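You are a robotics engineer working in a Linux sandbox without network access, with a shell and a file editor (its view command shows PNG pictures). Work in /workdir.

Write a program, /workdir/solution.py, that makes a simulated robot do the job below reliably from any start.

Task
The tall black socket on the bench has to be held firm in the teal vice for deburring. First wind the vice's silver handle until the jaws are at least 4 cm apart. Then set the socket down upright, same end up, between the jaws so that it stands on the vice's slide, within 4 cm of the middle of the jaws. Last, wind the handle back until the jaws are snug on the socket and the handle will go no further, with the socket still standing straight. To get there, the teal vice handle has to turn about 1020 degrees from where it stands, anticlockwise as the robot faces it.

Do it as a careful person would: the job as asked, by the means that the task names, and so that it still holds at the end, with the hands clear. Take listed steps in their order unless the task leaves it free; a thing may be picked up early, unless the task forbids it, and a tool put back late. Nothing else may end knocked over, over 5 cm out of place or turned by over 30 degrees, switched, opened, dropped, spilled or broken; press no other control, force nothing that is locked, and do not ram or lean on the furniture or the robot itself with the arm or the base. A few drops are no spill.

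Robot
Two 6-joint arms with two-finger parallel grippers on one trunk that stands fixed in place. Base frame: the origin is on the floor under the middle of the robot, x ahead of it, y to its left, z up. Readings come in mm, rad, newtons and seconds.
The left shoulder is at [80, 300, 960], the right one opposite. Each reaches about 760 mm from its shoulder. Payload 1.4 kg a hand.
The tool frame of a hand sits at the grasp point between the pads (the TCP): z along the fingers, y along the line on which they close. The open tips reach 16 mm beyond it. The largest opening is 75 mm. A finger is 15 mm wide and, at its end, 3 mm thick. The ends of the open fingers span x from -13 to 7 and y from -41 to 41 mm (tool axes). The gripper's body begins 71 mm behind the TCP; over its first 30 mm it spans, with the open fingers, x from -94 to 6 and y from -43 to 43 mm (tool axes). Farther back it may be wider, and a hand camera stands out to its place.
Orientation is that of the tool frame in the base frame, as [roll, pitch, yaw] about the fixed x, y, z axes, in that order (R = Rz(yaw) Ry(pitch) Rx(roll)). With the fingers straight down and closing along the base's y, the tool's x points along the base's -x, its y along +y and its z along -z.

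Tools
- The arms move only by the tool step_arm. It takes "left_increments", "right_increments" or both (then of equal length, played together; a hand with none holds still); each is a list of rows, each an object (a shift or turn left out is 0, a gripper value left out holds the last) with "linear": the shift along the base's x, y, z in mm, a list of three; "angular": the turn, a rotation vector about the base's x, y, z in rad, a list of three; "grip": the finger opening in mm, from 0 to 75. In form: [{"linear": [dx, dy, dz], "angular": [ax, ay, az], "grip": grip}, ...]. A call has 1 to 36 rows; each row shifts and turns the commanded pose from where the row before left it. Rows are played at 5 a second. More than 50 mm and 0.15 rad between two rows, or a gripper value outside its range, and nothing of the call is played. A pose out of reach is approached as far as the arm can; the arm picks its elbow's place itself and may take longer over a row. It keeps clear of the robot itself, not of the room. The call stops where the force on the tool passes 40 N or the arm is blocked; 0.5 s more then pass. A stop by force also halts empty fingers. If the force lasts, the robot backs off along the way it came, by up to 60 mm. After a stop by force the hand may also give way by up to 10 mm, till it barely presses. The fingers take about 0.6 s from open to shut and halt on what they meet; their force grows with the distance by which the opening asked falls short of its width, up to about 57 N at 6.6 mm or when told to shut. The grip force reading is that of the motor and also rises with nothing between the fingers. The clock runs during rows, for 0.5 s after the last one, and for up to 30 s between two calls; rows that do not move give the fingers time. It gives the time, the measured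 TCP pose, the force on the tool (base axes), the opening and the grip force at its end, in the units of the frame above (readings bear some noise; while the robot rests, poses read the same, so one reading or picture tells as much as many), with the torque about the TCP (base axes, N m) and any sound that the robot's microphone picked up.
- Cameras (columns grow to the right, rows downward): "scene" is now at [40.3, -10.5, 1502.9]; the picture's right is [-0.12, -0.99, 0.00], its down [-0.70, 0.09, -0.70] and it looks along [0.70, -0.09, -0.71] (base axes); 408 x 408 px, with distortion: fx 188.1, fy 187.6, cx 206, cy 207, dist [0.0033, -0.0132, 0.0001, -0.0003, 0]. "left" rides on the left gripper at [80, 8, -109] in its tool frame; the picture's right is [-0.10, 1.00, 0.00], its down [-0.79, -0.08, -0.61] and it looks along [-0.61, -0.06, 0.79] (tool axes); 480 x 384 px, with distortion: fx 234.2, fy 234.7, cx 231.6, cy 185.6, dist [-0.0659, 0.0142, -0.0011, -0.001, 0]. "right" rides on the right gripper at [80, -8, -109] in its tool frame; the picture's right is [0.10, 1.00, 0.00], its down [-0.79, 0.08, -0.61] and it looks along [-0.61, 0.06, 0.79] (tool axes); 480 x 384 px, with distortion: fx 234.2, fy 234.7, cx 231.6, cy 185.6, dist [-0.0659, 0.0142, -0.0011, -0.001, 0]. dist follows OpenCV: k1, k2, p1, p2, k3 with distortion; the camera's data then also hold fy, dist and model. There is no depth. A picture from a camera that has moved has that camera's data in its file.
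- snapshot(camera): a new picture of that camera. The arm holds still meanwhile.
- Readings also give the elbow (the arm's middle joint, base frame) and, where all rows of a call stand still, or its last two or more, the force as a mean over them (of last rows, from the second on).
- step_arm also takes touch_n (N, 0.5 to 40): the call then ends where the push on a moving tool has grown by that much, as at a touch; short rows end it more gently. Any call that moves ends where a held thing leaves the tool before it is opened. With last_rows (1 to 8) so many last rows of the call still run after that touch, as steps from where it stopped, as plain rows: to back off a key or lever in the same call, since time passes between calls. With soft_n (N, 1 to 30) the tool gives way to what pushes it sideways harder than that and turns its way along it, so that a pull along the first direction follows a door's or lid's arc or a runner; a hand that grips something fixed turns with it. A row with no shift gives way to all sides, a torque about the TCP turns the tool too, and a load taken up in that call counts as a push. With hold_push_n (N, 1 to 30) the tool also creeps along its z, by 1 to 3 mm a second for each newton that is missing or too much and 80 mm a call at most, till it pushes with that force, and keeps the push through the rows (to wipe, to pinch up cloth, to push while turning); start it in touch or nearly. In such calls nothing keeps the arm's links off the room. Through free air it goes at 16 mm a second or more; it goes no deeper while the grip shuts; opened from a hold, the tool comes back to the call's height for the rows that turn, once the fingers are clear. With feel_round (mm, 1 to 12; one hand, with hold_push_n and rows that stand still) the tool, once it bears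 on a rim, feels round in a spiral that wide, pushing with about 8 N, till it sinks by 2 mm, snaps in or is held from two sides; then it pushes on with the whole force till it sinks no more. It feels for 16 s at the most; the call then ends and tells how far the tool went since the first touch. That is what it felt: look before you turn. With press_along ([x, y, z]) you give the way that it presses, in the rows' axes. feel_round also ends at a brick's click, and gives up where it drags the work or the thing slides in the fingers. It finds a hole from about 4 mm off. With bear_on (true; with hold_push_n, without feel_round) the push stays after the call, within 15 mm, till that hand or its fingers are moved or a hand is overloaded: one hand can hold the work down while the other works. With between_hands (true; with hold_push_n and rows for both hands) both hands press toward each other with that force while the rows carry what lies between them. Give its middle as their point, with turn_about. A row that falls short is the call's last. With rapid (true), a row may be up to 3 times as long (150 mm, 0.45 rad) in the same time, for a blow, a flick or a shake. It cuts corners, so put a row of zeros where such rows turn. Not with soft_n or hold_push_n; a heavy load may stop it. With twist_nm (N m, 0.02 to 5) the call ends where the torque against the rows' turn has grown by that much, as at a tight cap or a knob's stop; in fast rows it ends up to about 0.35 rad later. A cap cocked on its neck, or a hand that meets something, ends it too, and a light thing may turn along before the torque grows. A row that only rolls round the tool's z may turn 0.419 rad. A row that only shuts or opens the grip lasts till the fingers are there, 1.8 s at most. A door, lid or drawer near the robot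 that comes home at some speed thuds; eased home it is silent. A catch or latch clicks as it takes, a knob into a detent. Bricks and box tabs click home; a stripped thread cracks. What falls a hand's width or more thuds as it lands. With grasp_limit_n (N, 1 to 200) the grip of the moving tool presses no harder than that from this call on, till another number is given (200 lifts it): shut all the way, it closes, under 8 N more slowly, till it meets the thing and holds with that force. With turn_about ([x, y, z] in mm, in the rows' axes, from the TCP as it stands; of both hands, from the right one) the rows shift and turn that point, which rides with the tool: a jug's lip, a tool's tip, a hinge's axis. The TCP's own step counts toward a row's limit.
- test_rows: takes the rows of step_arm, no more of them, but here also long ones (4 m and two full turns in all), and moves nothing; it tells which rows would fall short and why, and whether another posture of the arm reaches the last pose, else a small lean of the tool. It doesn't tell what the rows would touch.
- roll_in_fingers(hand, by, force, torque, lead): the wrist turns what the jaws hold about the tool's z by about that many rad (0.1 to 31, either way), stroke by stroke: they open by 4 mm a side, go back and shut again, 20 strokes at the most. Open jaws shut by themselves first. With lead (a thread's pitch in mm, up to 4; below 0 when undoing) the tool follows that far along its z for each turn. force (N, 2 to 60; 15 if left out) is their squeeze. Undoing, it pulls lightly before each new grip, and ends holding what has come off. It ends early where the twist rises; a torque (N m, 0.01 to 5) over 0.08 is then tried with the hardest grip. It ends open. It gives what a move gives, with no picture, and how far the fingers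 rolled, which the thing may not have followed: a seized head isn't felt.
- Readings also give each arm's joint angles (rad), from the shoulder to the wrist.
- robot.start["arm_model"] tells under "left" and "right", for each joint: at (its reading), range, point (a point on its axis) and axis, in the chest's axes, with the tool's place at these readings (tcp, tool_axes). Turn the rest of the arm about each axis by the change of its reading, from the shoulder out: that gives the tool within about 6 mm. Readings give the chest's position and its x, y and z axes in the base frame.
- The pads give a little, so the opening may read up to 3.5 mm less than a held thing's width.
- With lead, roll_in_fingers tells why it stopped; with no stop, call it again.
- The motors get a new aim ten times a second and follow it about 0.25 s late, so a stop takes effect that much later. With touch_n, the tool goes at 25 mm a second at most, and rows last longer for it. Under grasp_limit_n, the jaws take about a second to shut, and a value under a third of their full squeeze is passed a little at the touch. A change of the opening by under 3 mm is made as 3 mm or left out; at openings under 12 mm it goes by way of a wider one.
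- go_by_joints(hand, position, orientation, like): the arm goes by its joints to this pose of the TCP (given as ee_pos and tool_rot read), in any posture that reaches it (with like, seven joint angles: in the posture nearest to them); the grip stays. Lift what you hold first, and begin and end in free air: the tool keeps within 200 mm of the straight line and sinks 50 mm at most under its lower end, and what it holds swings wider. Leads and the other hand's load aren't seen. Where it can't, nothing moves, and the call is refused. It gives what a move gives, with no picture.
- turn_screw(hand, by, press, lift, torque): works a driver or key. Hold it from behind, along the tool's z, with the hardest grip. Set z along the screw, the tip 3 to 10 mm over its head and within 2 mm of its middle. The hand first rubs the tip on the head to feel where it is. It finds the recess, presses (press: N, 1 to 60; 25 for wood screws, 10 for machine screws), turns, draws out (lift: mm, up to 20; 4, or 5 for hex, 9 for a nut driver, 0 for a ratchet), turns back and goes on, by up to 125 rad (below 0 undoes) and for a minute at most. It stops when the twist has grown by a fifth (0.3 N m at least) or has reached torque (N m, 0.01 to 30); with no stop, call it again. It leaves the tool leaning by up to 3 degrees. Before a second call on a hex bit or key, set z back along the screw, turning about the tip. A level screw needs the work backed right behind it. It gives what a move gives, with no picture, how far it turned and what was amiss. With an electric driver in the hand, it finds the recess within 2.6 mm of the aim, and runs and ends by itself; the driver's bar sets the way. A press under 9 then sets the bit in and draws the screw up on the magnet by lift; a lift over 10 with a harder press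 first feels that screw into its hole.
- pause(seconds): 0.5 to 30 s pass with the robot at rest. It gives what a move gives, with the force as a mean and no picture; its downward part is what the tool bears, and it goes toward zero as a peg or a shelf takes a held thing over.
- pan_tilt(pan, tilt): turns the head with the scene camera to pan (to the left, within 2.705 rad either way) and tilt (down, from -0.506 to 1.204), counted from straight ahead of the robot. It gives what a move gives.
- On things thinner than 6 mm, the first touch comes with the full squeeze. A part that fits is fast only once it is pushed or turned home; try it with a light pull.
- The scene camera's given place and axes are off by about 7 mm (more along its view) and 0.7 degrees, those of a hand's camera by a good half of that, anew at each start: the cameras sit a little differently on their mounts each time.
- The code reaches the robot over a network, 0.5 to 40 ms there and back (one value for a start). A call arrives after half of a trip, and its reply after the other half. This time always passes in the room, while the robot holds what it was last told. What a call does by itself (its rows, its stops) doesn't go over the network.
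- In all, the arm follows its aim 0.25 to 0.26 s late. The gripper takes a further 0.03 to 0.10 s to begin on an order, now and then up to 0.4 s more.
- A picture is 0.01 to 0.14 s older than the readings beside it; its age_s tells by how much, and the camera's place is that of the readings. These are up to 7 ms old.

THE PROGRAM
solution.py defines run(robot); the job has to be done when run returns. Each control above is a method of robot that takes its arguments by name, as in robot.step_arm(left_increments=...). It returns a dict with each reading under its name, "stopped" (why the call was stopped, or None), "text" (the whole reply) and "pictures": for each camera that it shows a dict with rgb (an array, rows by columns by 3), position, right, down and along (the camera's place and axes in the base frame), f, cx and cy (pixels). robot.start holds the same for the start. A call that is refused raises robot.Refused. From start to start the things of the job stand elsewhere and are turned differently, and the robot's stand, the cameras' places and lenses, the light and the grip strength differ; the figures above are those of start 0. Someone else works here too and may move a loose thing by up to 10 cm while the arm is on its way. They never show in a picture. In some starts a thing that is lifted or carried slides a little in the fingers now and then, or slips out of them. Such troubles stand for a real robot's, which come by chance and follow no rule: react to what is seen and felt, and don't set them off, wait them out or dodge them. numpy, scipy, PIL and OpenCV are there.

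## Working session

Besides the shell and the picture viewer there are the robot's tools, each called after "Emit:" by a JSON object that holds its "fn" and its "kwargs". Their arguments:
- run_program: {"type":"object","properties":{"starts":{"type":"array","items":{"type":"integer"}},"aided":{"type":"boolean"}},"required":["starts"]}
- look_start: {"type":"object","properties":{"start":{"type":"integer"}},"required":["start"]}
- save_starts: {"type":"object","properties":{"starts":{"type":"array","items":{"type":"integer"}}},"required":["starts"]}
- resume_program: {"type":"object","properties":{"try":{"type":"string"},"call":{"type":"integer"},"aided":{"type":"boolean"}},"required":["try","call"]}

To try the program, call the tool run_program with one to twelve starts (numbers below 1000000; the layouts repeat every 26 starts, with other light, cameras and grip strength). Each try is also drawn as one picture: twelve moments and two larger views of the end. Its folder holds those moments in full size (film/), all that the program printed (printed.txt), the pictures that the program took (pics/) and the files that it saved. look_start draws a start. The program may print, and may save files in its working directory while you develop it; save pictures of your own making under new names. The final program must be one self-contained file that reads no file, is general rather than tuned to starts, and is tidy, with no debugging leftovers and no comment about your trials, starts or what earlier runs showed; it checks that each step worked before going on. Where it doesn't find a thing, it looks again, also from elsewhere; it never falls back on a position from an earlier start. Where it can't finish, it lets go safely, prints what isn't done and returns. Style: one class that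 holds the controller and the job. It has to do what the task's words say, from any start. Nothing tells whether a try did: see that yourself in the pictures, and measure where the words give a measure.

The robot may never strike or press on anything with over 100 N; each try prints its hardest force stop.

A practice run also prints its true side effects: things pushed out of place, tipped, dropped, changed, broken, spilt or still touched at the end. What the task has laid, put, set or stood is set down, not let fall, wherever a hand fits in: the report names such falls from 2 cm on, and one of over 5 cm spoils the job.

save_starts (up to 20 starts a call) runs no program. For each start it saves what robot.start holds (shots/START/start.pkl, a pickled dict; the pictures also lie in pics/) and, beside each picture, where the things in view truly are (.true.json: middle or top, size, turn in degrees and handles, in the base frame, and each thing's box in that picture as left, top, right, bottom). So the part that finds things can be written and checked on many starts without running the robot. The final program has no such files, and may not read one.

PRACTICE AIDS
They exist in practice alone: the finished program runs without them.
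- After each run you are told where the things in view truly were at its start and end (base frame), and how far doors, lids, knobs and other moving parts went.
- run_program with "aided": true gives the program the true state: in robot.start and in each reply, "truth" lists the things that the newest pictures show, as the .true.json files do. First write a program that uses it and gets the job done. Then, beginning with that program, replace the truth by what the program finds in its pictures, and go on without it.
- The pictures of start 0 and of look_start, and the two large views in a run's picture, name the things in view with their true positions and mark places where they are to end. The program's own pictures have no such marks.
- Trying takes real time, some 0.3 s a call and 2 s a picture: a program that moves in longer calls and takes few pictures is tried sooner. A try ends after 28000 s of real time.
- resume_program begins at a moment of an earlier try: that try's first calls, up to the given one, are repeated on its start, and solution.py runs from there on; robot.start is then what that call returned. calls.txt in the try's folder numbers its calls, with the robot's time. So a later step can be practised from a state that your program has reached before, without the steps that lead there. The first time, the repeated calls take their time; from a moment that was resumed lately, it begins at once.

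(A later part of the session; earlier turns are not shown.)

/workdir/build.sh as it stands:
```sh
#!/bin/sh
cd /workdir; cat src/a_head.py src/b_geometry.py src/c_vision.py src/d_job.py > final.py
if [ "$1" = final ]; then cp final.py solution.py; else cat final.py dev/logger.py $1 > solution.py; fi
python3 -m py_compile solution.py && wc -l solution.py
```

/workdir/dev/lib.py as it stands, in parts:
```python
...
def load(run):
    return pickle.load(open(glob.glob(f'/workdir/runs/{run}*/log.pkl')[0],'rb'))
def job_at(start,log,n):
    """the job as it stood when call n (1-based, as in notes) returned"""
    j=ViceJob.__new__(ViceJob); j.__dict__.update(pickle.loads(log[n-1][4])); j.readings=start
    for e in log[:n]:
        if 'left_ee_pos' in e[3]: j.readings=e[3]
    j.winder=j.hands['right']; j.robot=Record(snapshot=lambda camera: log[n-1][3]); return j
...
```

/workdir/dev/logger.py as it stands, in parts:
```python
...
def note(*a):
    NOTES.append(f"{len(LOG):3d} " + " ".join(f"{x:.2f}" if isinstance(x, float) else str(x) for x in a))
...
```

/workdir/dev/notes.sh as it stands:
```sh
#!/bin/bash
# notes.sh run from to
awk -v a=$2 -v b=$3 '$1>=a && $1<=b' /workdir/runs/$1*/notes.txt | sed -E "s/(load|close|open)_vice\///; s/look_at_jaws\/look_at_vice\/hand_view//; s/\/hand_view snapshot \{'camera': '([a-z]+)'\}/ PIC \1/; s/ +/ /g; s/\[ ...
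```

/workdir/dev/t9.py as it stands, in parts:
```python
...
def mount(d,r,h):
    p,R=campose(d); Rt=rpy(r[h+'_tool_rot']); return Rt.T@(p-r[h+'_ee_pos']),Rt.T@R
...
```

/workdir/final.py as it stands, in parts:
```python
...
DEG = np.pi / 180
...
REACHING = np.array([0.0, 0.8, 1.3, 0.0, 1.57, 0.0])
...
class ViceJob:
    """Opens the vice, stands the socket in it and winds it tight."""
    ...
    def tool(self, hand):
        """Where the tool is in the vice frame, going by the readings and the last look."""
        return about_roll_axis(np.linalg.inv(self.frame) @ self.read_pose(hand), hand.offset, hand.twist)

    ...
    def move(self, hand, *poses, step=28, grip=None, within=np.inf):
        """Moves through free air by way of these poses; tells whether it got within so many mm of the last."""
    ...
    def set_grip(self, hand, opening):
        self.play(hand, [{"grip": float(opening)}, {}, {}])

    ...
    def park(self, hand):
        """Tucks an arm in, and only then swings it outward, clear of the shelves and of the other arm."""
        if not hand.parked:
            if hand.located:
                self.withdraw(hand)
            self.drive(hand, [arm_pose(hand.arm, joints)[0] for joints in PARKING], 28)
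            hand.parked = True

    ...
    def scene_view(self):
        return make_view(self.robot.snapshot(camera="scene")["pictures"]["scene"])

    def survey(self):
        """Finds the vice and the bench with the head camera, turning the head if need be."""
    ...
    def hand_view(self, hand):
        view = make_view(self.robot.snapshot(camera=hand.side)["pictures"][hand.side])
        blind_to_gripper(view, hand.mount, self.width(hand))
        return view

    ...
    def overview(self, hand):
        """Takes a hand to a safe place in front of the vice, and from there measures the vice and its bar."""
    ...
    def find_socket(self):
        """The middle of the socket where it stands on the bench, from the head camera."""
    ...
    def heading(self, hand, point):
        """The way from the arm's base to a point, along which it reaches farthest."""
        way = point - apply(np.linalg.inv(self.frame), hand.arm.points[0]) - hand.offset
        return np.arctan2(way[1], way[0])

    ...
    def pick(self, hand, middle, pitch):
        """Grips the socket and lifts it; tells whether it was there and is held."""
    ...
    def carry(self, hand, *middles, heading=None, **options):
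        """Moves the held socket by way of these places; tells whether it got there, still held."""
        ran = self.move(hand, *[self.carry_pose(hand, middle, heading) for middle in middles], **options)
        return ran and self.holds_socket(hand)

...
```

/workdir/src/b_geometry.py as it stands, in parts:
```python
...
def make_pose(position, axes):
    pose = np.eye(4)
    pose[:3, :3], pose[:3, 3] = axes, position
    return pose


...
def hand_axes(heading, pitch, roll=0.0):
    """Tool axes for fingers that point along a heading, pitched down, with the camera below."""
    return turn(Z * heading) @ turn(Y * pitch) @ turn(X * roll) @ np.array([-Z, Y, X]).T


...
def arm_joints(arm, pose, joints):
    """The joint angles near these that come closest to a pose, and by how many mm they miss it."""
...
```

Emit:
{"fn": "run_program", "kwargs": {"starts": [27,33,34,35,39,40,41,42,43,44,45,46], "aided": true}}

```text
start 27: the program ran to its end; ended at 437 s after 235 calls; force stops 0; side effects: none; picture: runs/014_start27/film.png
truly, at the start (base frame, mm): teal vice handle middle [633.0, 70.0, 915.0], turned to 1620.0 degrees (shut 0.0, open 2880.0); impact socket middle [710.0, -150.0, 877.0], turned -90.0 degrees; socket middle [700.0, 251.0, 859.0], turned -90.0 degrees; teal vice jaw middle [722.0, 70.0, 930.0], slid to 27.0 (shut 0.0, open 48.0)
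truly, at the end (base frame, mm): teal vice handle middle [628.0, 70.0, 915.0], turned to 1926.0 degrees (shut 0.0, open 2880.0); impact socket middle [725.0, 71.0, 974.0], turned -75.0 degrees; socket middle [541.0, 622.0, 949.0], turned -101.0 degrees
truly, parts that move: teal vice handle turns from 0 (shut) to 2880 (open) degrees: 1620 at the start, 1617.6 to 2791.1 on the way, 1926 at the end; teal vice jaw slides from 0 (shut) to 48 (open) mm: 27 at the start, 27 to 46.5 on the way, 32.1 at the end
The socket stands clamped in the vice.

start 33: the program ran to its end; ended at 382 s after 209 calls; force stops 0; side effects: none; picture: runs/014_start33/film.png
truly, at the start (base frame, mm): teal vice handle middle [533.0, 70.0, 915.0], turned to 1620.0 degrees (shut 0.0, open 2880.0); impact socket middle [610.0, -150.0, 877.0], turned -90.0 degrees; teal vice jaws top [630.0, 70.0, 937.0], turned -90.0 degrees; socket middle [600.0, 251.0, 859.0], turned -90.0 degrees; teal vice jaw middle [622.0, 70.0, 930.0], slid to 27.0 (shut 0.0, open 48.0)
truly, at the end (base frame, mm): teal vice handle middle [528.0, 70.0, 915.0], turned to 1925.2 degrees (shut 0.0, open 2880.0); impact socket middle [625.0, 68.0, 974.0], turned -75.0 degrees; teal vice jaws top [630.0, 70.0, 937.0], turned -90.0 degrees; socket middle [600.0, 251.0, 859.0], turned -90.0 degrees
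truly, parts that move: teal vice handle turns from 0 (shut) to 2880 (open) degrees: 1620 at the start, 1618 to 2790.2 on the way, 1925.2 at the end; teal vice jaw slides from 0 (shut) to 48 (open) mm: 27 at the start, 27 to 46.5 on the way, 32.1 at the end
The socket stands clamped in the vice.

start 34: the program ran to its end; ended at 390 s after 211 calls; force stops 0; side effects: none; picture: runs/014_start34/film.png
truly, at the start (base frame, mm): teal vice handle middle [633.0, 20.0, 915.0], turned to 1620.0 degrees (shut 0.0, open 2880.0); impact socket middle [710.0, -200.0, 877.0], turned -90.0 degrees; teal vice jaws top [729.0, 20.0, 937.0], turned -90.0 degrees; socket middle [700.0, 201.0, 859.0], turned -90.0 degrees; teal vice jaw middle [722.0, 20.0, 930.0], slid to 27.0 (shut 0.0, open 48.0)
truly, at the end (base frame, mm): teal vice handle middle [628.0, 20.0, 915.0], turned to 1925.1 degrees (shut 0.0, open 2880.0); impact socket middle [725.0, 17.0, 974.0], turned -75.0 degrees
truly, parts that move: teal vice handle turns from 0 (shut) to 2880 (open) degrees: 1620 at the start, 1618.3 to 2791 on the way, 1925.1 at the end; teal vice jaw slides from 0 (shut) to 48 (open) mm: 27 at the start, 27 to 46.5 on the way, 32.1 at the end
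The socket stands clamped in the vice.

start 35: the program ran to its end; ended at 374 s after 204 calls; force stops 0; side effects: none; picture: runs/014_start35/film.png
truly, at the start (base frame, mm): teal vice handle middle [533.0, 20.0, 915.0], turned to 1620.0 degrees (shut 0.0, open 2880.0); impact socket middle [610.0, -200.0, 877.0], turned -90.0 degrees; teal vice jaws top [630.0, 20.0, 937.0], turned -90.0 degrees; socket middle [600.0, 201.0, 859.0], turned -90.0 degrees; teal vice jaw middle [622.0, 20.0, 930.0], slid to 27.0 (shut 0.0, open 48.0)
truly, at the end (base frame, mm): teal vice handle middle [528.0, 20.0, 915.0], turned to 1926.0 degrees (shut 0.0, open 2880.0); impact socket middle [625.0, 23.0, 974.0], turned -75.0 degrees; teal vice jaws top [630.0, 20.0, 937.0], turned -90.0 degrees; socket middle [600.0, 201.0, 859.0], turned -90.0 degrees
truly, parts that move: teal vice handle turns from 0 (shut) to 2880 (open) degrees: 1620 at the start, 1615.8 to 2789.8 on the way, 1926 at the end; teal vice jaw slides from 0 (shut) to 48 (open) mm: 27 at the start, 26.9 to 46.5 on the way, 32.1 at the end
The socket stands clamped in the vice.

start 39: the program ran to its end; ended at 411 s after 222 calls; force stops 0; side effects: none; picture: runs/014_start39/film.png
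truly, at the start (base frame, mm): teal vice handle middle [533.0, 120.0, 915.0], turned to 1620.0 degrees (shut 0.0, open 2880.0); impact socket middle [610.0, -100.0, 877.0], turned -90.0 degrees; socket middle [600.0, 301.0, 859.0], turned -90.0 degrees; teal vice jaw middle [622.0, 120.0, 930.0], slid to 27.0 (shut 0.0, open 48.0)
truly, at the end (base frame, mm): teal vice handle middle [528.0, 120.0, 915.0], turned to 1925.2 degrees (shut 0.0, open 2880.0); impact socket middle [625.0, 117.0, 974.0], turned -75.0 degrees; socket middle [441.0, 672.0, 949.0], turned -101.0 degrees; socket middle [600.0, 301.0, 859.0], turned -90.0 degrees
truly, parts that move: teal vice handle turns from 0 (shut) to 2880 (open) degrees: 1620 at the start, 1618.1 to 2793.9 on the way, 1925.2 at the end; teal vice jaw slides from 0 (shut) to 48 (open) mm: 27 at the start, 27 to 46.6 on the way, 32.1 at the end
The socket stands clamped in the vice.

start 40: the program ran to its end; ended at 196 s after 102 calls; force stops 0; side effects: impact socket x5 tipped; impact socket was let fall 2 cm into its place; picture: runs/014_start40/film.png
truly, at the start (base frame, mm): teal vice handle middle [533.0, 120.0, 915.0], turned to 1620.0 degrees (shut 0.0, open 2880.0); impact socket middle [610.0, -100.0, 877.0], turned -90.0 degrees; socket middle [600.0, 301.0, 859.0], turned -90.0 degrees; teal vice jaw middle [622.0, 120.0, 930.0], slid to 27.0 (shut 0.0, open 48.0)
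truly, at the end (base frame, mm): teal vice handle middle [514.0, 120.0, 915.0], turned to 2789.0 degrees (shut 0.0, open 2880.0); impact socket middle [603.0, -42.0, 857.0], turned 5.0 degrees; socket middle [441.0, 672.0, 949.0], turned -101.0 degrees; socket middle [600.0, 301.0, 859.0], turned -90.0 degrees
truly, parts that move: teal vice handle turns from 0 (shut) to 2880 (open) degrees: 1620 at the start, 1616.5 to 2789 on the way, 2789 at the end; teal vice jaw slides from 0 (shut) to 48 (open) mm: 27 at the start, 26.9 to 46.5 on the way, 46.5 at the end
Stopped because the socket is not standing on the bench. Not done: stand the socket in the vice; tighten the vice.

start 41: the program ran to its end; ended at 382 s after 203 calls; force stops 0; side effects: none; picture: runs/014_start41/film.png
truly, at the start (base frame, mm): teal vice handle middle [533.0, 170.0, 915.0], turned to 1620.0 degrees (shut 0.0, open 2880.0); impact socket middle [610.0, -50.0, 877.0], turned -90.0 degrees; socket middle [600.0, 351.0, 859.0], turned -90.0 degrees; teal vice jaw middle [622.0, 170.0, 930.0], slid to 27.0 (shut 0.0, open 48.0)
truly, at the end (base frame, mm): teal vice handle middle [528.0, 170.0, 915.0], turned to 1926.1 degrees (shut 0.0, open 2880.0); impact socket middle [625.0, 169.0, 974.0], turned -75.0 degrees; socket middle [600.0, 351.0, 859.0], turned -90.0 degrees
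truly, parts that move: teal vice handle turns from 0 (shut) to 2880 (open) degrees: 1620 at the start, 1617.3 to 2788.6 on the way, 1926.1 at the end; teal vice jaw slides from 0 (shut) to 48 (open) mm: 27 at the start, 27 to 46.5 on the way, 32.1 at the end
The socket stands clamped in the vice.

start 42: the program ran to its end; ended at 379 s after 208 calls; force stops 0; side effects: none; picture: runs/014_start42/film.png
truly, at the start (base frame, mm): teal vice handle middle [533.0, 20.0, 915.0], turned to 1620.0 degrees (shut 0.0, open 2880.0); impact socket middle [610.0, -200.0, 877.0], turned -90.0 degrees; teal vice jaws top [630.0, 20.0, 937.0], turned -90.0 degrees; socket middle [600.0, 201.0, 859.0], turned -90.0 degrees; teal vice jaw middle [622.0, 20.0, 930.0], slid to 27.0 (shut 0.0, open 48.0)
truly, at the end (base frame, mm): teal vice handle middle [528.0, 20.0, 915.0], turned to 1924.9 degrees (shut 0.0, open 2880.0); impact socket middle [625.0, 19.0, 974.0], turned -75.0 degrees; teal vice jaws top [630.0, 20.0, 937.0], turned -90.0 degrees; socket middle [441.0, 572.0, 949.0], turned -101.0 degrees; moving half of the red hose pliers middle [447.0, 716.0, 936.0], turned to 0.0 degrees (shut 0.0, open 30.0); hose pliers middle [463.0, 708.0, 936.0], turned -85.0 degrees; socket middle [600.0, 201.0, 859.0], turned -90.0 degrees
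truly, parts that move: teal vice handle turns from 0 (shut) to 2880 (open) degrees: 1620 at the start, 1617 to 2789.2 on the way, 1924.9 at the end; teal vice jaw slides from 0 (shut) to 48 (open) mm: 27 at the start, 26.9 to 46.5 on the way, 32.1 at the end; moving half of the red hose pliers turns from 0 (shut) to 30 (open) degrees: 0 at the start, 0 to 0 on the way, 0 at the end
The socket stands clamped in the vice.

start 43: the program ran to its end; ended at 364 s after 195 calls; force stops 0; side effects: none; picture: runs/014_start43/film.png
truly, at the start (base frame, mm): teal vice handle middle [533.0, 20.0, 915.0], turned to 1620.0 degrees (shut 0.0, open 2880.0); impact socket middle [610.0, -200.0, 877.0], turned -90.0 degrees; teal vice jaws top [630.0, 20.0, 937.0], turned -90.0 degrees; socket middle [600.0, 201.0, 859.0], turned -90.0 degrees; teal vice jaw middle [622.0, 20.0, 930.0], slid to 27.0 (shut 0.0, open 48.0)
truly, at the end (base frame, mm): teal vice handle middle [528.0, 20.0, 915.0], turned to 1925.6 degrees (shut 0.0, open 2880.0); impact socket middle [625.0, 22.0, 974.0], turned -75.0 degrees; teal vice jaws top [630.0, 20.0, 937.0], turned -90.0 degrees; socket middle [441.0, 572.0, 949.0], turned -101.0 degrees
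truly, parts that move: teal vice handle turns from 0 (shut) to 2880 (open) degrees: 1620 at the start, 1620 to 2788.8 on the way, 1925.6 at the end; teal vice jaw slides from 0 (shut) to 48 (open) mm: 27 at the start, 27 to 46.5 on the way, 32.1 at the end
The socket stands clamped in the vice.

start 44: the program ran to its end; ended at 370 s after 199 calls; force stops 0; side effects: none; picture: runs/014_start44/film.png
truly, at the start (base frame, mm): teal vice handle middle [533.0, 70.0, 915.0], turned to 1620.0 degrees (shut 0.0, open 2880.0); impact socket middle [610.0, -150.0, 877.0], turned -90.0 degrees; socket middle [600.0, 251.0, 859.0], turned -90.0 degrees; teal vice jaw middle [622.0, 70.0, 930.0], slid to 27.0 (shut 0.0, open 48.0)
truly, at the end (base frame, mm): teal vice handle middle [528.0, 70.0, 915.0], turned to 1926.0 degrees (shut 0.0, open 2880.0); impact socket middle [625.0, 69.0, 974.0], turned -75.0 degrees; socket middle [600.0, 251.0, 859.0], turned -90.0 degrees
truly, parts that move: teal vice handle turns from 0 (shut) to 2880 (open) degrees: 1620 at the start, 1617.5 to 2791.2 on the way, 1926 at the end; teal vice jaw slides from 0 (shut) to 48 (open) mm: 27 at the start, 27 to 46.5 on the way, 32.1 at the end
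The socket stands clamped in the vice.

start 45: the program ran to its end; ended at 377 s after 204 calls; force stops 0; side effects: none; picture: runs/014_start45/film.png
truly, at the start (base frame, mm): teal vice handle middle [583.0, 70.0, 915.0], turned to 1620.0 degrees (shut 0.0, open 2880.0); impact socket middle [660.0, -150.0, 877.0], turned -90.0 degrees; socket middle [650.0, 251.0, 859.0], turned -90.0 degrees; teal vice jaw middle [672.0, 70.0, 930.0], slid to 27.0 (shut 0.0, open 48.0)
truly, at the end (base frame, mm): teal vice handle middle [578.0, 70.0, 915.0], turned to 1925.0 degrees (shut 0.0, open 2880.0); impact socket middle [675.0, 68.0, 974.0], turned -75.0 degrees; socket middle [491.0, 622.0, 949.0], turned -101.0 degrees
truly, parts that move: teal vice handle turns from 0 (shut) to 2880 (open) degrees: 1620 at the start, 1616.9 to 2790.6 on the way, 1925 at the end; teal vice jaw slides from 0 (shut) to 48 (open) mm: 27 at the start, 26.9 to 46.5 on the way, 32.1 at the end
The socket stands clamped in the vice.

start 46: the program ran to its end; ended at 197 s after 102 calls; force stops 0; side effects: impact socket x5 tipped; impact socket was let fall 5 cm into its place; picture: runs/014_start46/film.png
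truly, at the start (base frame, mm): teal vice handle middle [533.0, 70.0, 915.0], turned to 1620.0 degrees (shut 0.0, open 2880.0); impact socket middle [610.0, -150.0, 877.0], turned -90.0 degrees; teal vice jaws top [630.0, 70.0, 937.0], turned -90.0 degrees; socket middle [600.0, 251.0, 859.0], turned -90.0 degrees; teal vice jaw middle [622.0, 70.0, 930.0], slid to 27.0 (shut 0.0, open 48.0)
truly, at the end (base frame, mm): teal vice handle middle [514.0, 70.0, 915.0], turned to 2788.9 degrees (shut 0.0, open 2880.0); impact socket middle [626.0, -71.0, 857.0], turned -14.0 degrees; teal vice jaws top [630.0, 70.0, 937.0], turned -90.0 degrees; socket middle [600.0, 251.0, 859.0], turned -90.0 degrees; moving half of the red hose pliers middle [447.0, 766.0, 936.0], turned to 0.0 degrees (shut 0.0, open 30.0); hose pliers middle [463.0, 758.0, 936.0], turned -85.0 degrees
truly, parts that move: teal vice handle turns from 0 (shut) to 2880 (open) degrees: 1620 at the start, 1617.3 to 2788.9 on the way, 2788.9 at the end; teal vice jaw slides from 0 (shut) to 48 (open) mm: 27 at the start, 27 to 46.5 on the way, 46.5 at the end; moving half of the red hose pliers turns from 0 (shut) to 30 (open) degrees: 0 at the start, 0 to 0 on the way, 0 at the end
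Stopped because the socket is not standing on the bench. Not done: stand the socket in the vice; tighten the vice.
```

```bash
cd /workdir && for r in 40 46; do dev/notes.sh 014_start$r 94 102 230 | grep -v "fit_socket\|search_socket"; echo; done; dev/notes.sh 014_start39 88 130 150 | grep -v "fit_socket\|search_socket\|fit_vice" | head -32
```

```text
 94 pick/look_at_socket PIC right S[-33. -220. 37.] t0 H2789
 95 pick/set_grip r t186 at[-35.9 -229. 70.1] miss[0.6 0.4 1. ][-0.1 -0.1 -0.1] el1.95 w33.3 S[-33. -220. 38.] t0 H2789
 96 pick/press r t187 at[-35.1 -228.8 71.7] miss[0.8 0.2 1.6][-0.3 -0.3 -0.3] el1.95 w33.3 S[-32. -221. 38.] t0 H2789
 97 pick/carry/move r t189 at[-30. -226. 122.1] miss[6. 3.3 27.3][1.7 -4.2 0.1] el1.91 w0.0 S[-40. -162. 17.] t90 H2789 stopped in row 5 (right hand): the held thing left the tool; the commanded pose is now the measured one stoppe
 98 free_hand/move r t190 at[-30.9 -225.7 150.7] miss[-0.9 0.3 -1.4][0.1 0.4 0. ] el1.87 w0.0 S[-40. -162. 17.] t90 H2789
 99 find_socket/park/withdraw/move r t193 at[-230.3 -294.9 153.1] miss[-0.3 0.8 2.5][0.2 -0.5 -0.1] el2.71 w0.0 S[-40. -162. 17.] t90 H2789
100 find_socket/park r t196 at[-404.6 -520.6 194.9] miss[0.1 -1.1 -0.6][0.2 0.6 0.2] el1.99 w0.0 S[-40. -162. 17.] t90 H2789
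101 find_socket/scene_view snapshot {'camera': 'scene'} S[-40. -162. 17.] t90 H2789
102 find_socket/scene_view snapshot {'camera': 'scene'} S[-40. -162. 17.] t90 H2789

 94 pick/set_grip r t184 at[-30.5 -227. 70.3] miss[0.9 -0.8 0.6][0.1 -0.1 -0.1] el1.89 w33.1 S[-33. -221. 38.] t1 H2789
 95 pick/press r t186 at[-29.9 -227.1 72.2] miss[0.6 -0.1 1.9][-0. -0. -0.1] el1.89 w33.1 S[-33. -221. 38.] t1 H2789
 96 pick/carry/move r t188 at[-29.1 -224.8 96.1] miss[2. 1.4 1.1][0. 0.1 -0.1] el1.84 w33.1 S[-32. -221. 57.] t1 H2789
 97 insert/carry_to/carry/move r t189 at[-21.1 -163.5 188.7] miss[8.4 -26.9 9.2][2.1 -5.6 -3.2] el1.61 w0.0 S[-17. -141. 17.] t90 H2789 stopped in row 4 (right hand): the held thing left the tool; the commanded pose is now the mea
 98 free_hand/move r t191 at[-21.2 -163.3 217.2] miss[-0.1 0.2 -1.5][-0.1 0.1 0.1] el1.52 w0.0 S[-17. -141. 17.] t90 H2789
 99 find_socket/park/withdraw/move r t193 at[-230. -239.1 222.6] miss[-0. 0.6 5.4][0.1 -1. -0.2] el2.37 w0.0 S[-17. -141. 17.] t90 H2789
100 find_socket/park r t197 at[-396.4 -471.4 196.8] miss[1.4 -0.7 -3.1][0. 0.3 0.2] el2.01 w0.0 S[-17. -141. 17.] t90 H2789
101 find_socket/scene_view snapshot {'camera': 'scene'} S[-17. -141. 17.] t90 H2789
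102 find_socket/scene_view snapshot {'camera': 'scene'} S[-17. -141. 17.] t90 H2789

 88 pick/move l t178 at[-100.6 -166.4 92.4] miss[0.6 1.4 -0.6][-0.2 0.1 -0.2] el1.69 w75.0 S[-33. -220. 37.] t0 H2790
 89 pick/look_at_socket PIC left S[-33. -220. 37.] t0 H2790
 90 pick/move l t180 at[-63.8 -203.1 80.3] miss[-1.7 0.6 -2.1][0.2 0.3 0. ] el1.39 w75.0 S[-33. -220. 37.] t0 H2790
 91 pick/look_at_socket PIC left S[-33. -220. 37.] t0 H2790
 92 pick/move l t182 at[-35.4 -224.5 72.8] miss[-0.7 -0.4 1. ][0. -0.1 0. ] el1.13 w75.0 S[-33. -220. 37.] t0 H2790
 93 pick/look_at_socket PIC left S[-33. -220. 37.] t0 H2790
 94 pick/set_grip l t183 at[-34.6 -223.9 72.7] miss[0.1 0.2 0.9][-0. -0.1 0.2] el1.13 w33.8 S[-34. -221. 38.] t1 H2790
 95 pick/press l t185 at[-34.5 -224. 74.3] miss[0.1 -0.1 1.6][0.1 -0. 0.1] el1.13 w33.8 S[-34. -220. 38.] t1 H2790
 96 pick/carry/move l t186 at[-28.1 -228.3 127.2] miss[6.8 -4.9 29.5][-2.4 -3.4 0.1] el1.07 w0.0 S[-35. -219. 37.] t0 H2790 stopped in row 5 (left han
 97 free_hand/move l t188 at[-26.8 -229. 152.1] miss[1.3 -0.7 -5.1][0.2 0.3 -0. ] el0.97 w0.0 S[-35. -219. 37.] t0 H2790
 98 find_socket/park/withdraw/move l t191 at[-231.9 -80. 150.6] miss[-1.9 0.4 -1.5][0.1 0. 0.2] el2.35 w0.0 S[-35. -219. 37.] t0 H2790
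 99 find_socket/park l t195 at[-399.9 278.6 202.7] miss[3.4 1.1 0.9][-0.1 0.1 -0.1] el1.99 w0.0 S[-35. -219. 37.] t0 H2790
100 find_socket/scene_view snapshot {'camera': 'scene'} S[-35. -219. 37.] t0 H2790
100 plan left 24 None
101 overview/move l t198 at[-227.8 130.2 124.7] miss[2.2 0.2 -0.3][-0.1 -0.2 -0.3] el2.58 w74.8 S[-35. -219. 37.] t0 H2790
102 overview/ snapshot {'camera': 'left'} S[-35. -219. 37.] t0 H2790
102 fit_bar -1260 0.92
102 plan left 24 None
103 pick/move l t202 at[-110.9 -165.5 93.2] miss[-1.9 1.8 0.3][-0.1 -0.2 -0.3] el1.75 w74.8 S[-35. -219. 37.] t0 H2790
104 pick/look_at_socket PIC left S[-35. -219. 37.] t0 H2790
105 pick/move l t204 at[-64.2 -200. 89. ] miss[-0.2 2.2 0.9][-0.1 -0.1 0.2] el1.41 w74.8 S[-35. -219. 37.] t0 H2790
106 pick/look_at_socket PIC left S[-35. -219. 37.] t0 H2790
107 pick/move l t206 at[-37.2 -223.4 73.3] miss[-0.1 0.3 1.5][-0. -0. -0.] el1.16 w74.8 S[-35. -219. 37.] t0 H2790
108 pick/look_at_socket PIC left S[-35. -219. 37.] t0 H2790
109 pick/set_grip l t207 at[-36.5 -223.3 72.9] miss[0.6 0.4 1.1][-0. -0.1 0.2] el1.16 w33.3 S[-35. -219. 38.] t0 H2790
110 pick/press l t209 at[-36. -223.3 74.4] miss[0.5 0. 1.5][0.2 0.2 0.1] el1.15 w33.3 S[-36. -219. 38.] t1 H2790
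111 pick/carry/move l t211 at[-36.4 -224.1 92.3] miss[0.9 -0.7 -6. ][0.5 0.8 -0.1] el1.09 w33.3 S[-36. -220. 54.] t1 H2790
112 insert/carry_to/carry/move l t216 at[-28.2 133.3 179.6] miss[1.8 -2. 0.9][0.1 0.3 -0.3] el1.71 w33.3 S[-27. 131. 145.] t1 H2790
113 insert/line_up/carry/move l t218 at[-29.6 121.2 180. ] miss[0.2 -0.1 1.3][-0.1 -0.1 0. ] el1.68 w33.3 S[-29. 118. 146.] t1 H2790
114 insert/line_up/look_at_vice PIC left S[-29. 118. 146.] t1 H2790
115 insert/line_up/carry/move l t220 at[-28.5 93. 181.9] miss[1.3 1.6 3.2][-0.1 -0.4 0.2] el1.66 w33.3 S[-27. 97. 150.] t2 H2790
116 insert/line_up/look_at_vice PIC left S[-27. 97. 150.] t2 H2790
```

```bash
cd /workdir && cat > dev/t19.py <<'E'
from lib import *
for f in sorted(glob.glob('runs/01[2-9]_start*/log.pkl')):
    start,log=pickle.load(open(f,'rb')); out=[]; w=[]
    for n,(name,tag,k,r,st) in enumerate(log,1):
        if st is None: continue
        for h in pickle.loads(st)['hands'].values():
            if h.held and name=='step_arm' and 'set_down' not in tag:
                top=h.held.middle+h.held.axis*37.5
                d=(top-np.array([7,0,0]))@h.held.axis
                s=f"{d:.0f}/{np.degrees(np.arctan2(-h.held.axis[2],-h.held.axis[0])):.0f}"
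                if not out or out[-1]!=s: out.append(s)
                w.append(r[h.side+'_grip_width']); g=r[h.side+'_grip_force']
    if w: print(f[5:16].strip('/l'),' '.join(out),'w',w[0],w[-1],'F',g)
E
python3 dev/t19.py
```

```text
012_start0 15/24 15/10 15/14 15/11 w 33.3 33.5 F 57.0
012_start10 14/13 16/17 w 33.3 33.3 F 49.8
012_start12 16/15 w 34.1 34.1 F 49.9
012_start23 14/21 14/18 14/21 14/16 w 33.6 33.6 F 53.7
012_start3 13/24 15/24 w 33.3 33.3 F 52.4
012_start5 13/23 w 34.0 34.0 F 51.5
012_start6 14/12 17/-0 16/4 15/16 w 33.3 33.3 F 55.4
012_start7 15/21 15/13 15/22 15/21 15/25 15/21 w 33.2 33.2 F 49.8
013_start26 16/24 17/6 18/0 16/13 w 33.3 33.4 F 56.8
013_start28 17/18 17/19 w 33.2 33.2 F 52.0
013_start29 14/24 15/23 15/22 w 33.3 33.3 F 51.6
013_start30 16/6 18/0 18/1 16/14 17/5 w 33.5 33.4 F 50.3
013_start31 13/24 w 34.0 34.0 F 52.1
013_start32 15/12 16/12 16/17 w 33.7 33.7 F 55.7
013_start36 15/13 18/15 w 33.3 33.3 F 49.6
013_start37 14/24 16/26 w 33.8 33.8 F 50.3
013_start38 17/15 w 34.2 0.0 F 38.1
013_start49 15/21 14/23 w 33.9 33.3 F 51.3
014_start27 14/24 14/15 14/17 14/14 14/19 w 33.2 33.5 F 55.2
014_start33 16/21 16/24 w 33.3 33.3 F 49.9
014_start34 17/6 19/2 20/1 18/11 18/17 18/14 w 33.4 33.2 F 51.1
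014_start35 15/25 15/24 w 33.4 33.4 F 54.6
014_start39 13/23 13/24 w 33.8 33.3 F 50.0
014_start40 15/15 w 33.3 0.0 F 38.4
014_start41 14/24 w 33.8 33.8 F 53.5
014_start42 15/24 14/23 w 33.2 33.2 F 55.2
014_start43 15/24 15/23 15/22 w 33.5 33.5 F 56.3
014_start44 14/24 15/23 15/25 15/27 w 33.2 33.2 F 55.3
014_start45 16/9 18/1 17/10 w 33.1 33.1 F 55.6
014_start46 14/24 w 33.1 0.0 F 35.5
```

```bash
cd /workdir && cat > dev/x1.py <<'E'

GRIP_LENGTH = 48.0
def trial(self):
    self.survey(); self.overview(self.winder)
    middle = self.find_socket()
    hand = self.hands["right"]; self.overview(hand); pitch = 24 * DEG
    if self.pick(hand, middle, pitch):
        m = hand.held.source
        for goal in (m + (0, 40, 110), m + (0, 0, 140), m + (0, 60, 110), m + (0, 0, 110), m + (0, 60, 110), m + (0, 0, 40)):
            if not self.carry(hand, goal): break
            self.hand_view(hand)
ViceJob.run = trial
E
./build.sh dev/x1.py
```

```text
1128 solution.py
```

Emit:
{"fn": "run_program", "kwargs": {"starts": [38,39,40,46,3], "aided": true}}

```text
start 38: the program ran to its end; ended at 39 s after 28 calls; force stops 0; side effects: impact socket x5 is still touched; picture: runs/015_start38/film.png
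truly, at the start (base frame, mm): teal vice handle middle [583.0, 120.0, 915.0], turned to 1620.0 degrees (shut 0.0, open 2880.0); impact socket middle [660.0, -100.0, 877.0], turned -90.0 degrees; socket middle [650.0, 301.0, 859.0], turned -90.0 degrees; teal vice jaw middle [672.0, 120.0, 930.0], slid to 27.0 (shut 0.0, open 48.0)
truly, at the end (base frame, mm): teal vice handle middle [583.0, 120.0, 915.0], turned to 1620.0 degrees (shut 0.0, open 2880.0); impact socket middle [662.0, -99.0, 922.0], turned -87.0 degrees; teal vice jaws top [680.0, 120.0, 937.0], turned -90.0 degrees; teal vice jaw middle [672.0, 120.0, 930.0], slid to 27.0 (shut 0.0, open 48.0); rail anvil middle [970.0, -232.0, 915.0], turned -90.0 degrees; socket middle [491.0, 672.0, 949.0], turned -101.0 degrees; socket middle [650.0, 301.0, 859.0], turned -90.0 degrees
truly, parts that move: teal vice handle turns from 0 (shut) to 2880 (open) degrees: 1620 at the start, 1620 to 1620 on the way, 1620 at the end; teal vice jaw slides from 0 (shut) to 48 (open) mm: 27 at the start, 27 to 27 on the way, 27 at the end

start 39: the program ran to its end; ended at 38 s after 28 calls; force stops 0; side effects: impact socket x5 is still touched; picture: runs/015_start39/film.png
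truly, at the start (base frame, mm): teal vice handle middle [533.0, 120.0, 915.0], turned to 1620.0 degrees (shut 0.0, open 2880.0); impact socket middle [610.0, -100.0, 877.0], turned -90.0 degrees; socket middle [600.0, 301.0, 859.0], turned -90.0 degrees; teal vice jaw middle [622.0, 120.0, 930.0], slid to 27.0 (shut 0.0, open 48.0)
truly, at the end (base frame, mm): teal vice handle middle [533.0, 120.0, 915.0], turned to 1620.0 degrees (shut 0.0, open 2880.0); impact socket middle [609.0, -97.0, 920.0], turned -89.0 degrees; teal vice jaws top [630.0, 120.0, 937.0], turned -90.0 degrees; teal vice jaw middle [622.0, 120.0, 930.0], slid to 27.0 (shut 0.0, open 48.0); rail anvil middle [920.0, -232.0, 915.0], turned -90.0 degrees; socket middle [441.0, 672.0, 949.0], turned -101.0 degrees; socket middle [600.0, 301.0, 859.0], turned -90.0 degrees
truly, parts that move: teal vice handle turns from 0 (shut) to 2880 (open) degrees: 1620 at the start, 1620 to 1620 on the way, 1620 at the end; teal vice jaw slides from 0 (shut) to 48 (open) mm: 27 at the start, 27 to 27 on the way, 27 at the end

start 40: the program ran to its end; ended at 39 s after 29 calls; force stops 0; side effects: impact socket x5 is still touched; picture: runs/015_start40/film.png
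truly, at the start (base frame, mm): teal vice handle middle [533.0, 120.0, 915.0], turned to 1620.0 degrees (shut 0.0, open 2880.0); impact socket middle [610.0, -100.0, 877.0], turned -90.0 degrees; socket middle [600.0, 301.0, 859.0], turned -90.0 degrees; teal vice jaw middle [622.0, 120.0, 930.0], slid to 27.0 (shut 0.0, open 48.0)
truly, at the end (base frame, mm): teal vice handle middle [533.0, 120.0, 915.0], turned to 1620.0 degrees (shut 0.0, open 2880.0); impact socket middle [608.0, -99.0, 918.0], turned -88.0 degrees; teal vice jaws top [630.0, 120.0, 937.0], turned -90.0 degrees; teal vice jaw middle [622.0, 120.0, 930.0], slid to 27.0 (shut 0.0, open 48.0); rail anvil middle [920.0, -232.0, 915.0], turned -90.0 degrees; socket middle [441.0, 672.0, 949.0], turned -101.0 degrees; socket middle [600.0, 301.0, 859.0], turned -90.0 degrees
truly, parts that move: teal vice handle turns from 0 (shut) to 2880 (open) degrees: 1620 at the start, 1620 to 1620 on the way, 1620 at the end; teal vice jaw slides from 0 (shut) to 48 (open) mm: 27 at the start, 27 to 27 on the way, 27 at the end

start 46: the program ran to its end; ended at 38 s after 27 calls; force stops 0; side effects: impact socket x5 tipped; picture: runs/015_start46/film.png
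truly, at the start (base frame, mm): teal vice handle middle [533.0, 70.0, 915.0], turned to 1620.0 degrees (shut 0.0, open 2880.0); impact socket middle [610.0, -150.0, 877.0], turned -90.0 degrees; teal vice jaws top [630.0, 70.0, 937.0], turned -90.0 degrees; socket middle [600.0, 251.0, 859.0], turned -90.0 degrees; teal vice jaw middle [622.0, 70.0, 930.0], slid to 27.0 (shut 0.0, open 48.0)
truly, at the end (base frame, mm): teal vice handle middle [533.0, 70.0, 915.0], turned to 1620.0 degrees (shut 0.0, open 2880.0); impact socket middle [605.0, -54.0, 857.0], turned -176.0 degrees; teal vice jaws top [630.0, 70.0, 937.0], turned -90.0 degrees; teal vice jaw middle [622.0, 70.0, 930.0], slid to 27.0 (shut 0.0, open 48.0); socket middle [441.0, 622.0, 949.0], turned -101.0 degrees; rail anvil middle [920.0, -282.0, 915.0], turned -90.0 degrees; socket middle [600.0, 251.0, 859.0], turned -90.0 degrees; moving half of the red hose pliers middle [447.0, 766.0, 936.0], turned to 0.0 degrees (shut 0.0, open 30.0); hose pliers middle [463.0, 758.0, 936.0], turned -85.0 degrees
truly, parts that move: teal vice handle turns from 0 (shut) to 2880 (open) degrees: 1620 at the start, 1620 to 1620 on the way, 1620 at the end; teal vice jaw slides from 0 (shut) to 48 (open) mm: 27 at the start, 27 to 27 on the way, 27 at the end; moving half of the red hose pliers turns from 0 (shut) to 30 (open) degrees: 0 at the start, 0 to 0 on the way, 0 at the end

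start 3: the program ran to its end; ended at 36 s after 28 calls; force stops 0; side effects: impact socket x5 is still touched; picture: runs/015_start3/film.png
truly, at the start (base frame, mm): teal vice handle middle [533.0, 20.0, 915.0], turned to 1620.0 degrees (shut 0.0, open 2880.0); impact socket middle [610.0, -200.0, 877.0], turned -90.0 degrees; teal vice jaws top [630.0, 20.0, 937.0], turned -90.0 degrees; socket middle [600.0, 201.0, 859.0], turned -90.0 degrees; teal vice jaw middle [622.0, 20.0, 930.0], slid to 27.0 (shut 0.0, open 48.0)
truly, at the end (base frame, mm): teal vice handle middle [533.0, 20.0, 915.0], turned to 1620.0 degrees (shut 0.0, open 2880.0); impact socket middle [608.0, -197.0, 917.0], turned -90.0 degrees; teal vice jaws top [630.0, 20.0, 937.0], turned -90.0 degrees; teal vice jaw middle [622.0, 20.0, 930.0], slid to 27.0 (shut 0.0, open 48.0); socket middle [441.0, 572.0, 949.0], turned -101.0 degrees; rail anvil middle [920.0, -332.0, 915.0], turned -90.0 degrees; moving half of the red hose pliers middle [447.0, 716.0, 936.0], turned to 0.0 degrees (shut 0.0, open 30.0); socket middle [600.0, 201.0, 859.0], turned -90.0 degrees; hose pliers middle [463.0, 708.0, 936.0], turned -85.0 degrees
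truly, parts that move: teal vice handle turns from 0 (shut) to 2880 (open) degrees: 1620 at the start, 1620 to 1620 on the way, 1620 at the end; teal vice jaw slides from 0 (shut) to 48 (open) mm: 27 at the start, 27 to 27 on the way, 27 at the end; moving half of the red hose pliers turns from 0 (shut) to 30 (open) degrees: 0 at the start, 0 to 0 on the way, 0 at the end
```

```bash
cd /workdir && for r in 38 39 40 46 3; do echo $r; grep -h "set_grip\|carry\|pick/press" runs/015_start$r/notes.txt | sed -E "s/miss\[.*\] el/el/; s/ +/ /g; s/H1[0-9]+//" | cut -c1-150; done
```

```text
38
 14 pick/set_grip r t26 at[ -34.8 -219.5 37.8] el1.50 w33.3 S[ -33. -221. 38.] t0 
 15 pick/press r t28 at[ -34. -218.7 39.1] el1.50 w33.3 S[ -33. -221. 38.] t0 
 16 pick/carry/move r t30 at[ -36. -219.2 58.1] el1.48 w33.3 S[ -34. -222. 53.] t2 
 17 carry/move r t31 at[ -36.3 -178.5 144. ] el1.20 w33.3 S[ -34. -181. 139.] t2 
 19 carry/move r t33 at[ -34.5 -219.7 178.9] el1.21 w33.3 S[ -33. -221. 174.] t3 
 21 carry/move r t34 at[ -35.5 -157.1 147.4] el1.13 w33.3 S[ -33. -159. 143.] t2 
 23 carry/move r t36 at[ -34.4 -216.8 146.3] el1.30 w33.3 S[ -33. -218. 141.] t3 
 25 carry/move r t37 at[ -38.4 -157.3 149.3] el1.14 w33.3 S[ -36. -159. 145.] t2 
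 27 carry/move r t39 at[ -31.7 -218.6 86. ] el1.44 w33.3 S[ -31. -219. 82.] t3 
39
 14 pick/set_grip r t26 at[ -35.6 -218.2 36.8] el1.80 w33.6 S[ -33. -220. 38.] t0 
 15 pick/press r t27 at[ -34.7 -218.3 38.2] el1.79 w33.6 S[ -33. -220. 38.] t0 
 16 pick/carry/move r t29 at[ -35.9 -218.7 62.2] el1.78 w33.6 S[ -34. -220. 61.] t0 
 17 carry/move r t31 at[ -38.7 -177.5 148.4] el1.54 w33.6 S[ -37. -178. 146.] t0 
 19 carry/move r t32 at[ -37.2 -218. 183.4] el1.54 w33.4 S[ -37. -217. 182.] t1 
 21 carry/move r t34 at[ -37.1 -158.7 147.5] el1.49 w33.4 S[ -35. -160. 146.] t1 
 23 carry/move r t35 at[ -34.4 -216.8 148.2] el1.61 w33.4 S[ -34. -216. 147.] t1 
 25 carry/move r t37 at[ -34.5 -158.4 148.3] el1.47 w33.4 S[ -33. -159. 147.] t0 
 27 carry/move r t38 at[ -35. -217.9 80. ] el1.75 w33.4 S[ -34. -217. 80.] t1 
40
 15 pick/set_grip r t27 at[ -38. -226.4 39.5] el1.85 w33.3 S[ -33. -219. 38.] t0 
 16 pick/press r t28 at[ -37.5 -225.5 40.8] el1.85 w33.3 S[ -33. -218. 38.] t0 
 17 pick/carry/move r t30 at[ -37.1 -227.7 63.2] el1.82 w33.3 S[ -34. -219. 59.] t1 
 18 carry/move r t32 at[ -37.8 -187.4 147.8] el1.59 w33.3 S[ -34. -181. 143.] t1 
 20 carry/move r t33 at[ -36.9 -229.6 178.3] el1.58 w33.3 S[ -34. -221. 174.] t1 
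 22 carry/move r t35 at[ -40.1 -166.4 148.5] el1.55 w33.3 S[ -37. -159. 144.] t0 
 24 carry/move r t36 at[ -36.9 -227.3 150. ] el1.66 w33.3 S[ -33. -220. 146.] t1 
 26 carry/move r t38 at[ -38.8 -169. 151.3] el1.54 w33.3 S[ -36. -162. 148.] t0 
 28 carry/move r t40 at[ -38.2 -227.9 81.2] el1.80 w33.3 S[ -35. -219. 78.] t1 
46
 14 pick/set_grip r t25 at[ -33.6 -222.2 36.6] el1.92 w33.1 S[ -33. -219. 38.] t1 
 15 pick/press r t27 at[ -32.7 -222. 37.9] el1.92 w33.1 S[ -32. -219. 38.] t1 
 16 pick/carry/move r t29 at[ -33. -222.8 62.7] el1.89 w33.1 S[ -33. -219. 62.] t1 
 17 carry/move r t30 at[ -34.1 -187.3 148.3] el1.68 w33.1 S[ -34. -185. 147.] t1 
 19 carry/move r t32 at[ -34.6 -221.7 178.3] el1.66 w33.1 S[ -36. -217. 177.] t1 
 21 carry/move r t33 at[ -33.4 -161. 144.2] el1.63 w33.1 S[ -34. -158. 144.] t1 
 23 carry/move r t35 at[ -31.5 -220.4 149.6] el1.72 w33.1 S[ -33. -215. 148.] t1 
 25 carry/move r t36 at[ -34.8 -164.5 147.8] el1.65 w33.1 S[ -35. -162. 143.] t1 
 27 carry/move r t38 at[ -21. -218.5 115. ] el1.85 w0.0 S[ -38. -124. 17.] t90  stopped in row 5 (right hand): the held thing left the tool; the comma
3
 14 pick/set_grip r t23 at[ -35. -219.1 37.2] el1.97 w33.3 S[ -33. -220. 38.] t0 
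 15 pick/press r t25 at[ -34.2 -219. 38.9] el1.97 w33.3 S[ -33. -220. 38.] t1 
 16 pick/carry/move r t27 at[ -35.9 -219.1 61.6] el1.95 w33.3 S[ -35. -220. 60.] t1 
 17 carry/move r t28 at[ -36.5 -176.6 146.7] el1.75 w33.3 S[ -35. -178. 145.] t1 
 19 carry/move r t30 at[ -35.2 -218.2 177.7] el1.70 w33.3 S[ -35. -217. 176.] t1 
 21 carry/move r t31 at[ -34.5 -159.6 148.1] el1.71 w33.3 S[ -33. -160. 147.] t1 
 23 carry/move r t33 at[ -34.8 -218.4 147.7] el1.79 w33.3 S[ -34. -217. 147.] t1 
 25 carry/move r t34 at[ -36.2 -159.7 146.6] el1.72 w33.3 S[ -35. -161. 146.] t1 
 27 carry/move r t36 at[ -35.3 -217.5 77.7] el1.92 w33.3 S[ -35. -217. 77.] t1 
```

```bash
cd /workdir && ./build.sh >/dev/null; cat > dev/r1.py <<'E'
from lib import *
start,log=load('014_start46'); j=job_at(start,log,101); h=j.hands['right']
print(h.arm.limits.round(2).tolist(), h.arm.points.round(0).tolist(), h.arm.tool[:3,3], 'edge',j.bench_edge, h.mount.round(2))
for roll in (0,90,180):
  out=[]
  for pitch in (10,25,40,50,60,70,80,90,100,110,120):
    res=[]
    for d in range(380,780,10):
        p=make_pose((80+d,-300,860),hand_axes(0,pitch*DEG,roll*DEG)); q0=REACHING.copy(); q0[5]=-roll*DEG*.8
        q,m=min((arm_joints(h.arm,p,q0*[1,1,1,1,1,s]) for s in (1,-1)),key=lambda x:x[1])
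        if m<.5: res.append((d,q[2]))
    out.append(f"{pitch}:"+("-" if not res else f"{min(d for d,e in res)}..{max([d for d,e in res if e>.9] or [0])}/{max([d for d,e in res if e>.55] or [0])}"))
  print('roll',roll,' '.join(out))
print(arm_joints(h.arm,make_pose((600,-300,860),hand_axes(0,40*DEG,0)),REACHING))
E
python3 dev/r1.py
```

```text
[[-2.58, 3.02], [-1.54, 2.06], [0.03, 3.05], [-1.54, 1.54], [0.03, 3.11], [-2.06, 2.06]] [[60.0, -300.0, 919.0], [80.0, -300.0, 960.0], [199.0, -301.0, 1196.0], [441.0, -302.0, 1125.0], [480.0, -302.0, 1051.0], [441.0, -302.0, 1016.0]] [ 397.4 -302.8  884.4] edge -104.57585371541589 [[   0.1    -0.79   -0.61   78.25]
 [   1.      0.08    0.06   -4.47]
 [   0.     -0.61    0.79 -106.02]
 [   0.      0.      0.      1.  ]]
roll 0 10:390..710/730 25:380..680/700 40:380..630/650 50:380..590/610 60:380..550/570 70:380..500/530 80:380..460/480 90:380..420/440 100:380..380/390 110:- 120:-
roll 90 10:460..710/740 25:380..700/720 40:380..660/680 50:380..630/650 60:380..590/610 70:380..550/570 80:380..500/530 90:380..460/480 100:380..420/430 110:- 120:-
roll 180 10:- 25:- 40:- 50:- 60:- 70:- 80:- 90:- 100:- 110:- 120:-
(array([ 0.  ,  0.6 ,  1.76, -0.08,  1.57,  0.  ]), np.float64(0.0010073069315803425))
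```

```bash
cd /workdir && cat > dev/x2.py <<'E'

def trial(self):
    self.survey(); self.overview(self.winder)
    middle = self.find_socket()
    hand = self.hands["right"]; self.overview(hand); pitch = 24 * DEG
    rng = np.random.default_rng(int(self.robot.start['pictures']['scene']['rgb'].sum()))
    self.move(hand, make_pose(middle + (-75, 0, 130), hand_axes(0, 70 * DEG))); self.hand_view(hand)
    self.move(hand, make_pose(middle + (-45, 0, 100), hand_axes(0, 70 * DEG, np.pi / 2))); self.hand_view(hand)
    self.move(hand, make_pose(middle + (-175, 0, 130), hand_axes(0, 30 * DEG)))
    if self.pick(hand, middle, pitch):
        self.carry(hand, hand.held.source + (0, rng.uniform(0, 60), rng.uniform(40, 90)))
        self.set_grip(hand, 75); hand.held, hand.load = None, 0.0
        self.park(hand); self.scene_view()
        S = self.robot.truth['impact socket']; note(S); m = np.array(S['centre']) - self.robot.O
        for roll, dx, dy in ((0, -50, 0), (90, -50, 0), (-90, -50, 0), (0, -20, 0)):
            self.move(hand, make_pose(m + (dx, dy, 85), hand_axes(self.heading(hand, m), 55 * DEG, roll * DEG))); self.hand_view(hand)
ViceJob.run = trial
E
./build.sh dev/x2.py
```

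```text
1133 solution.py
```

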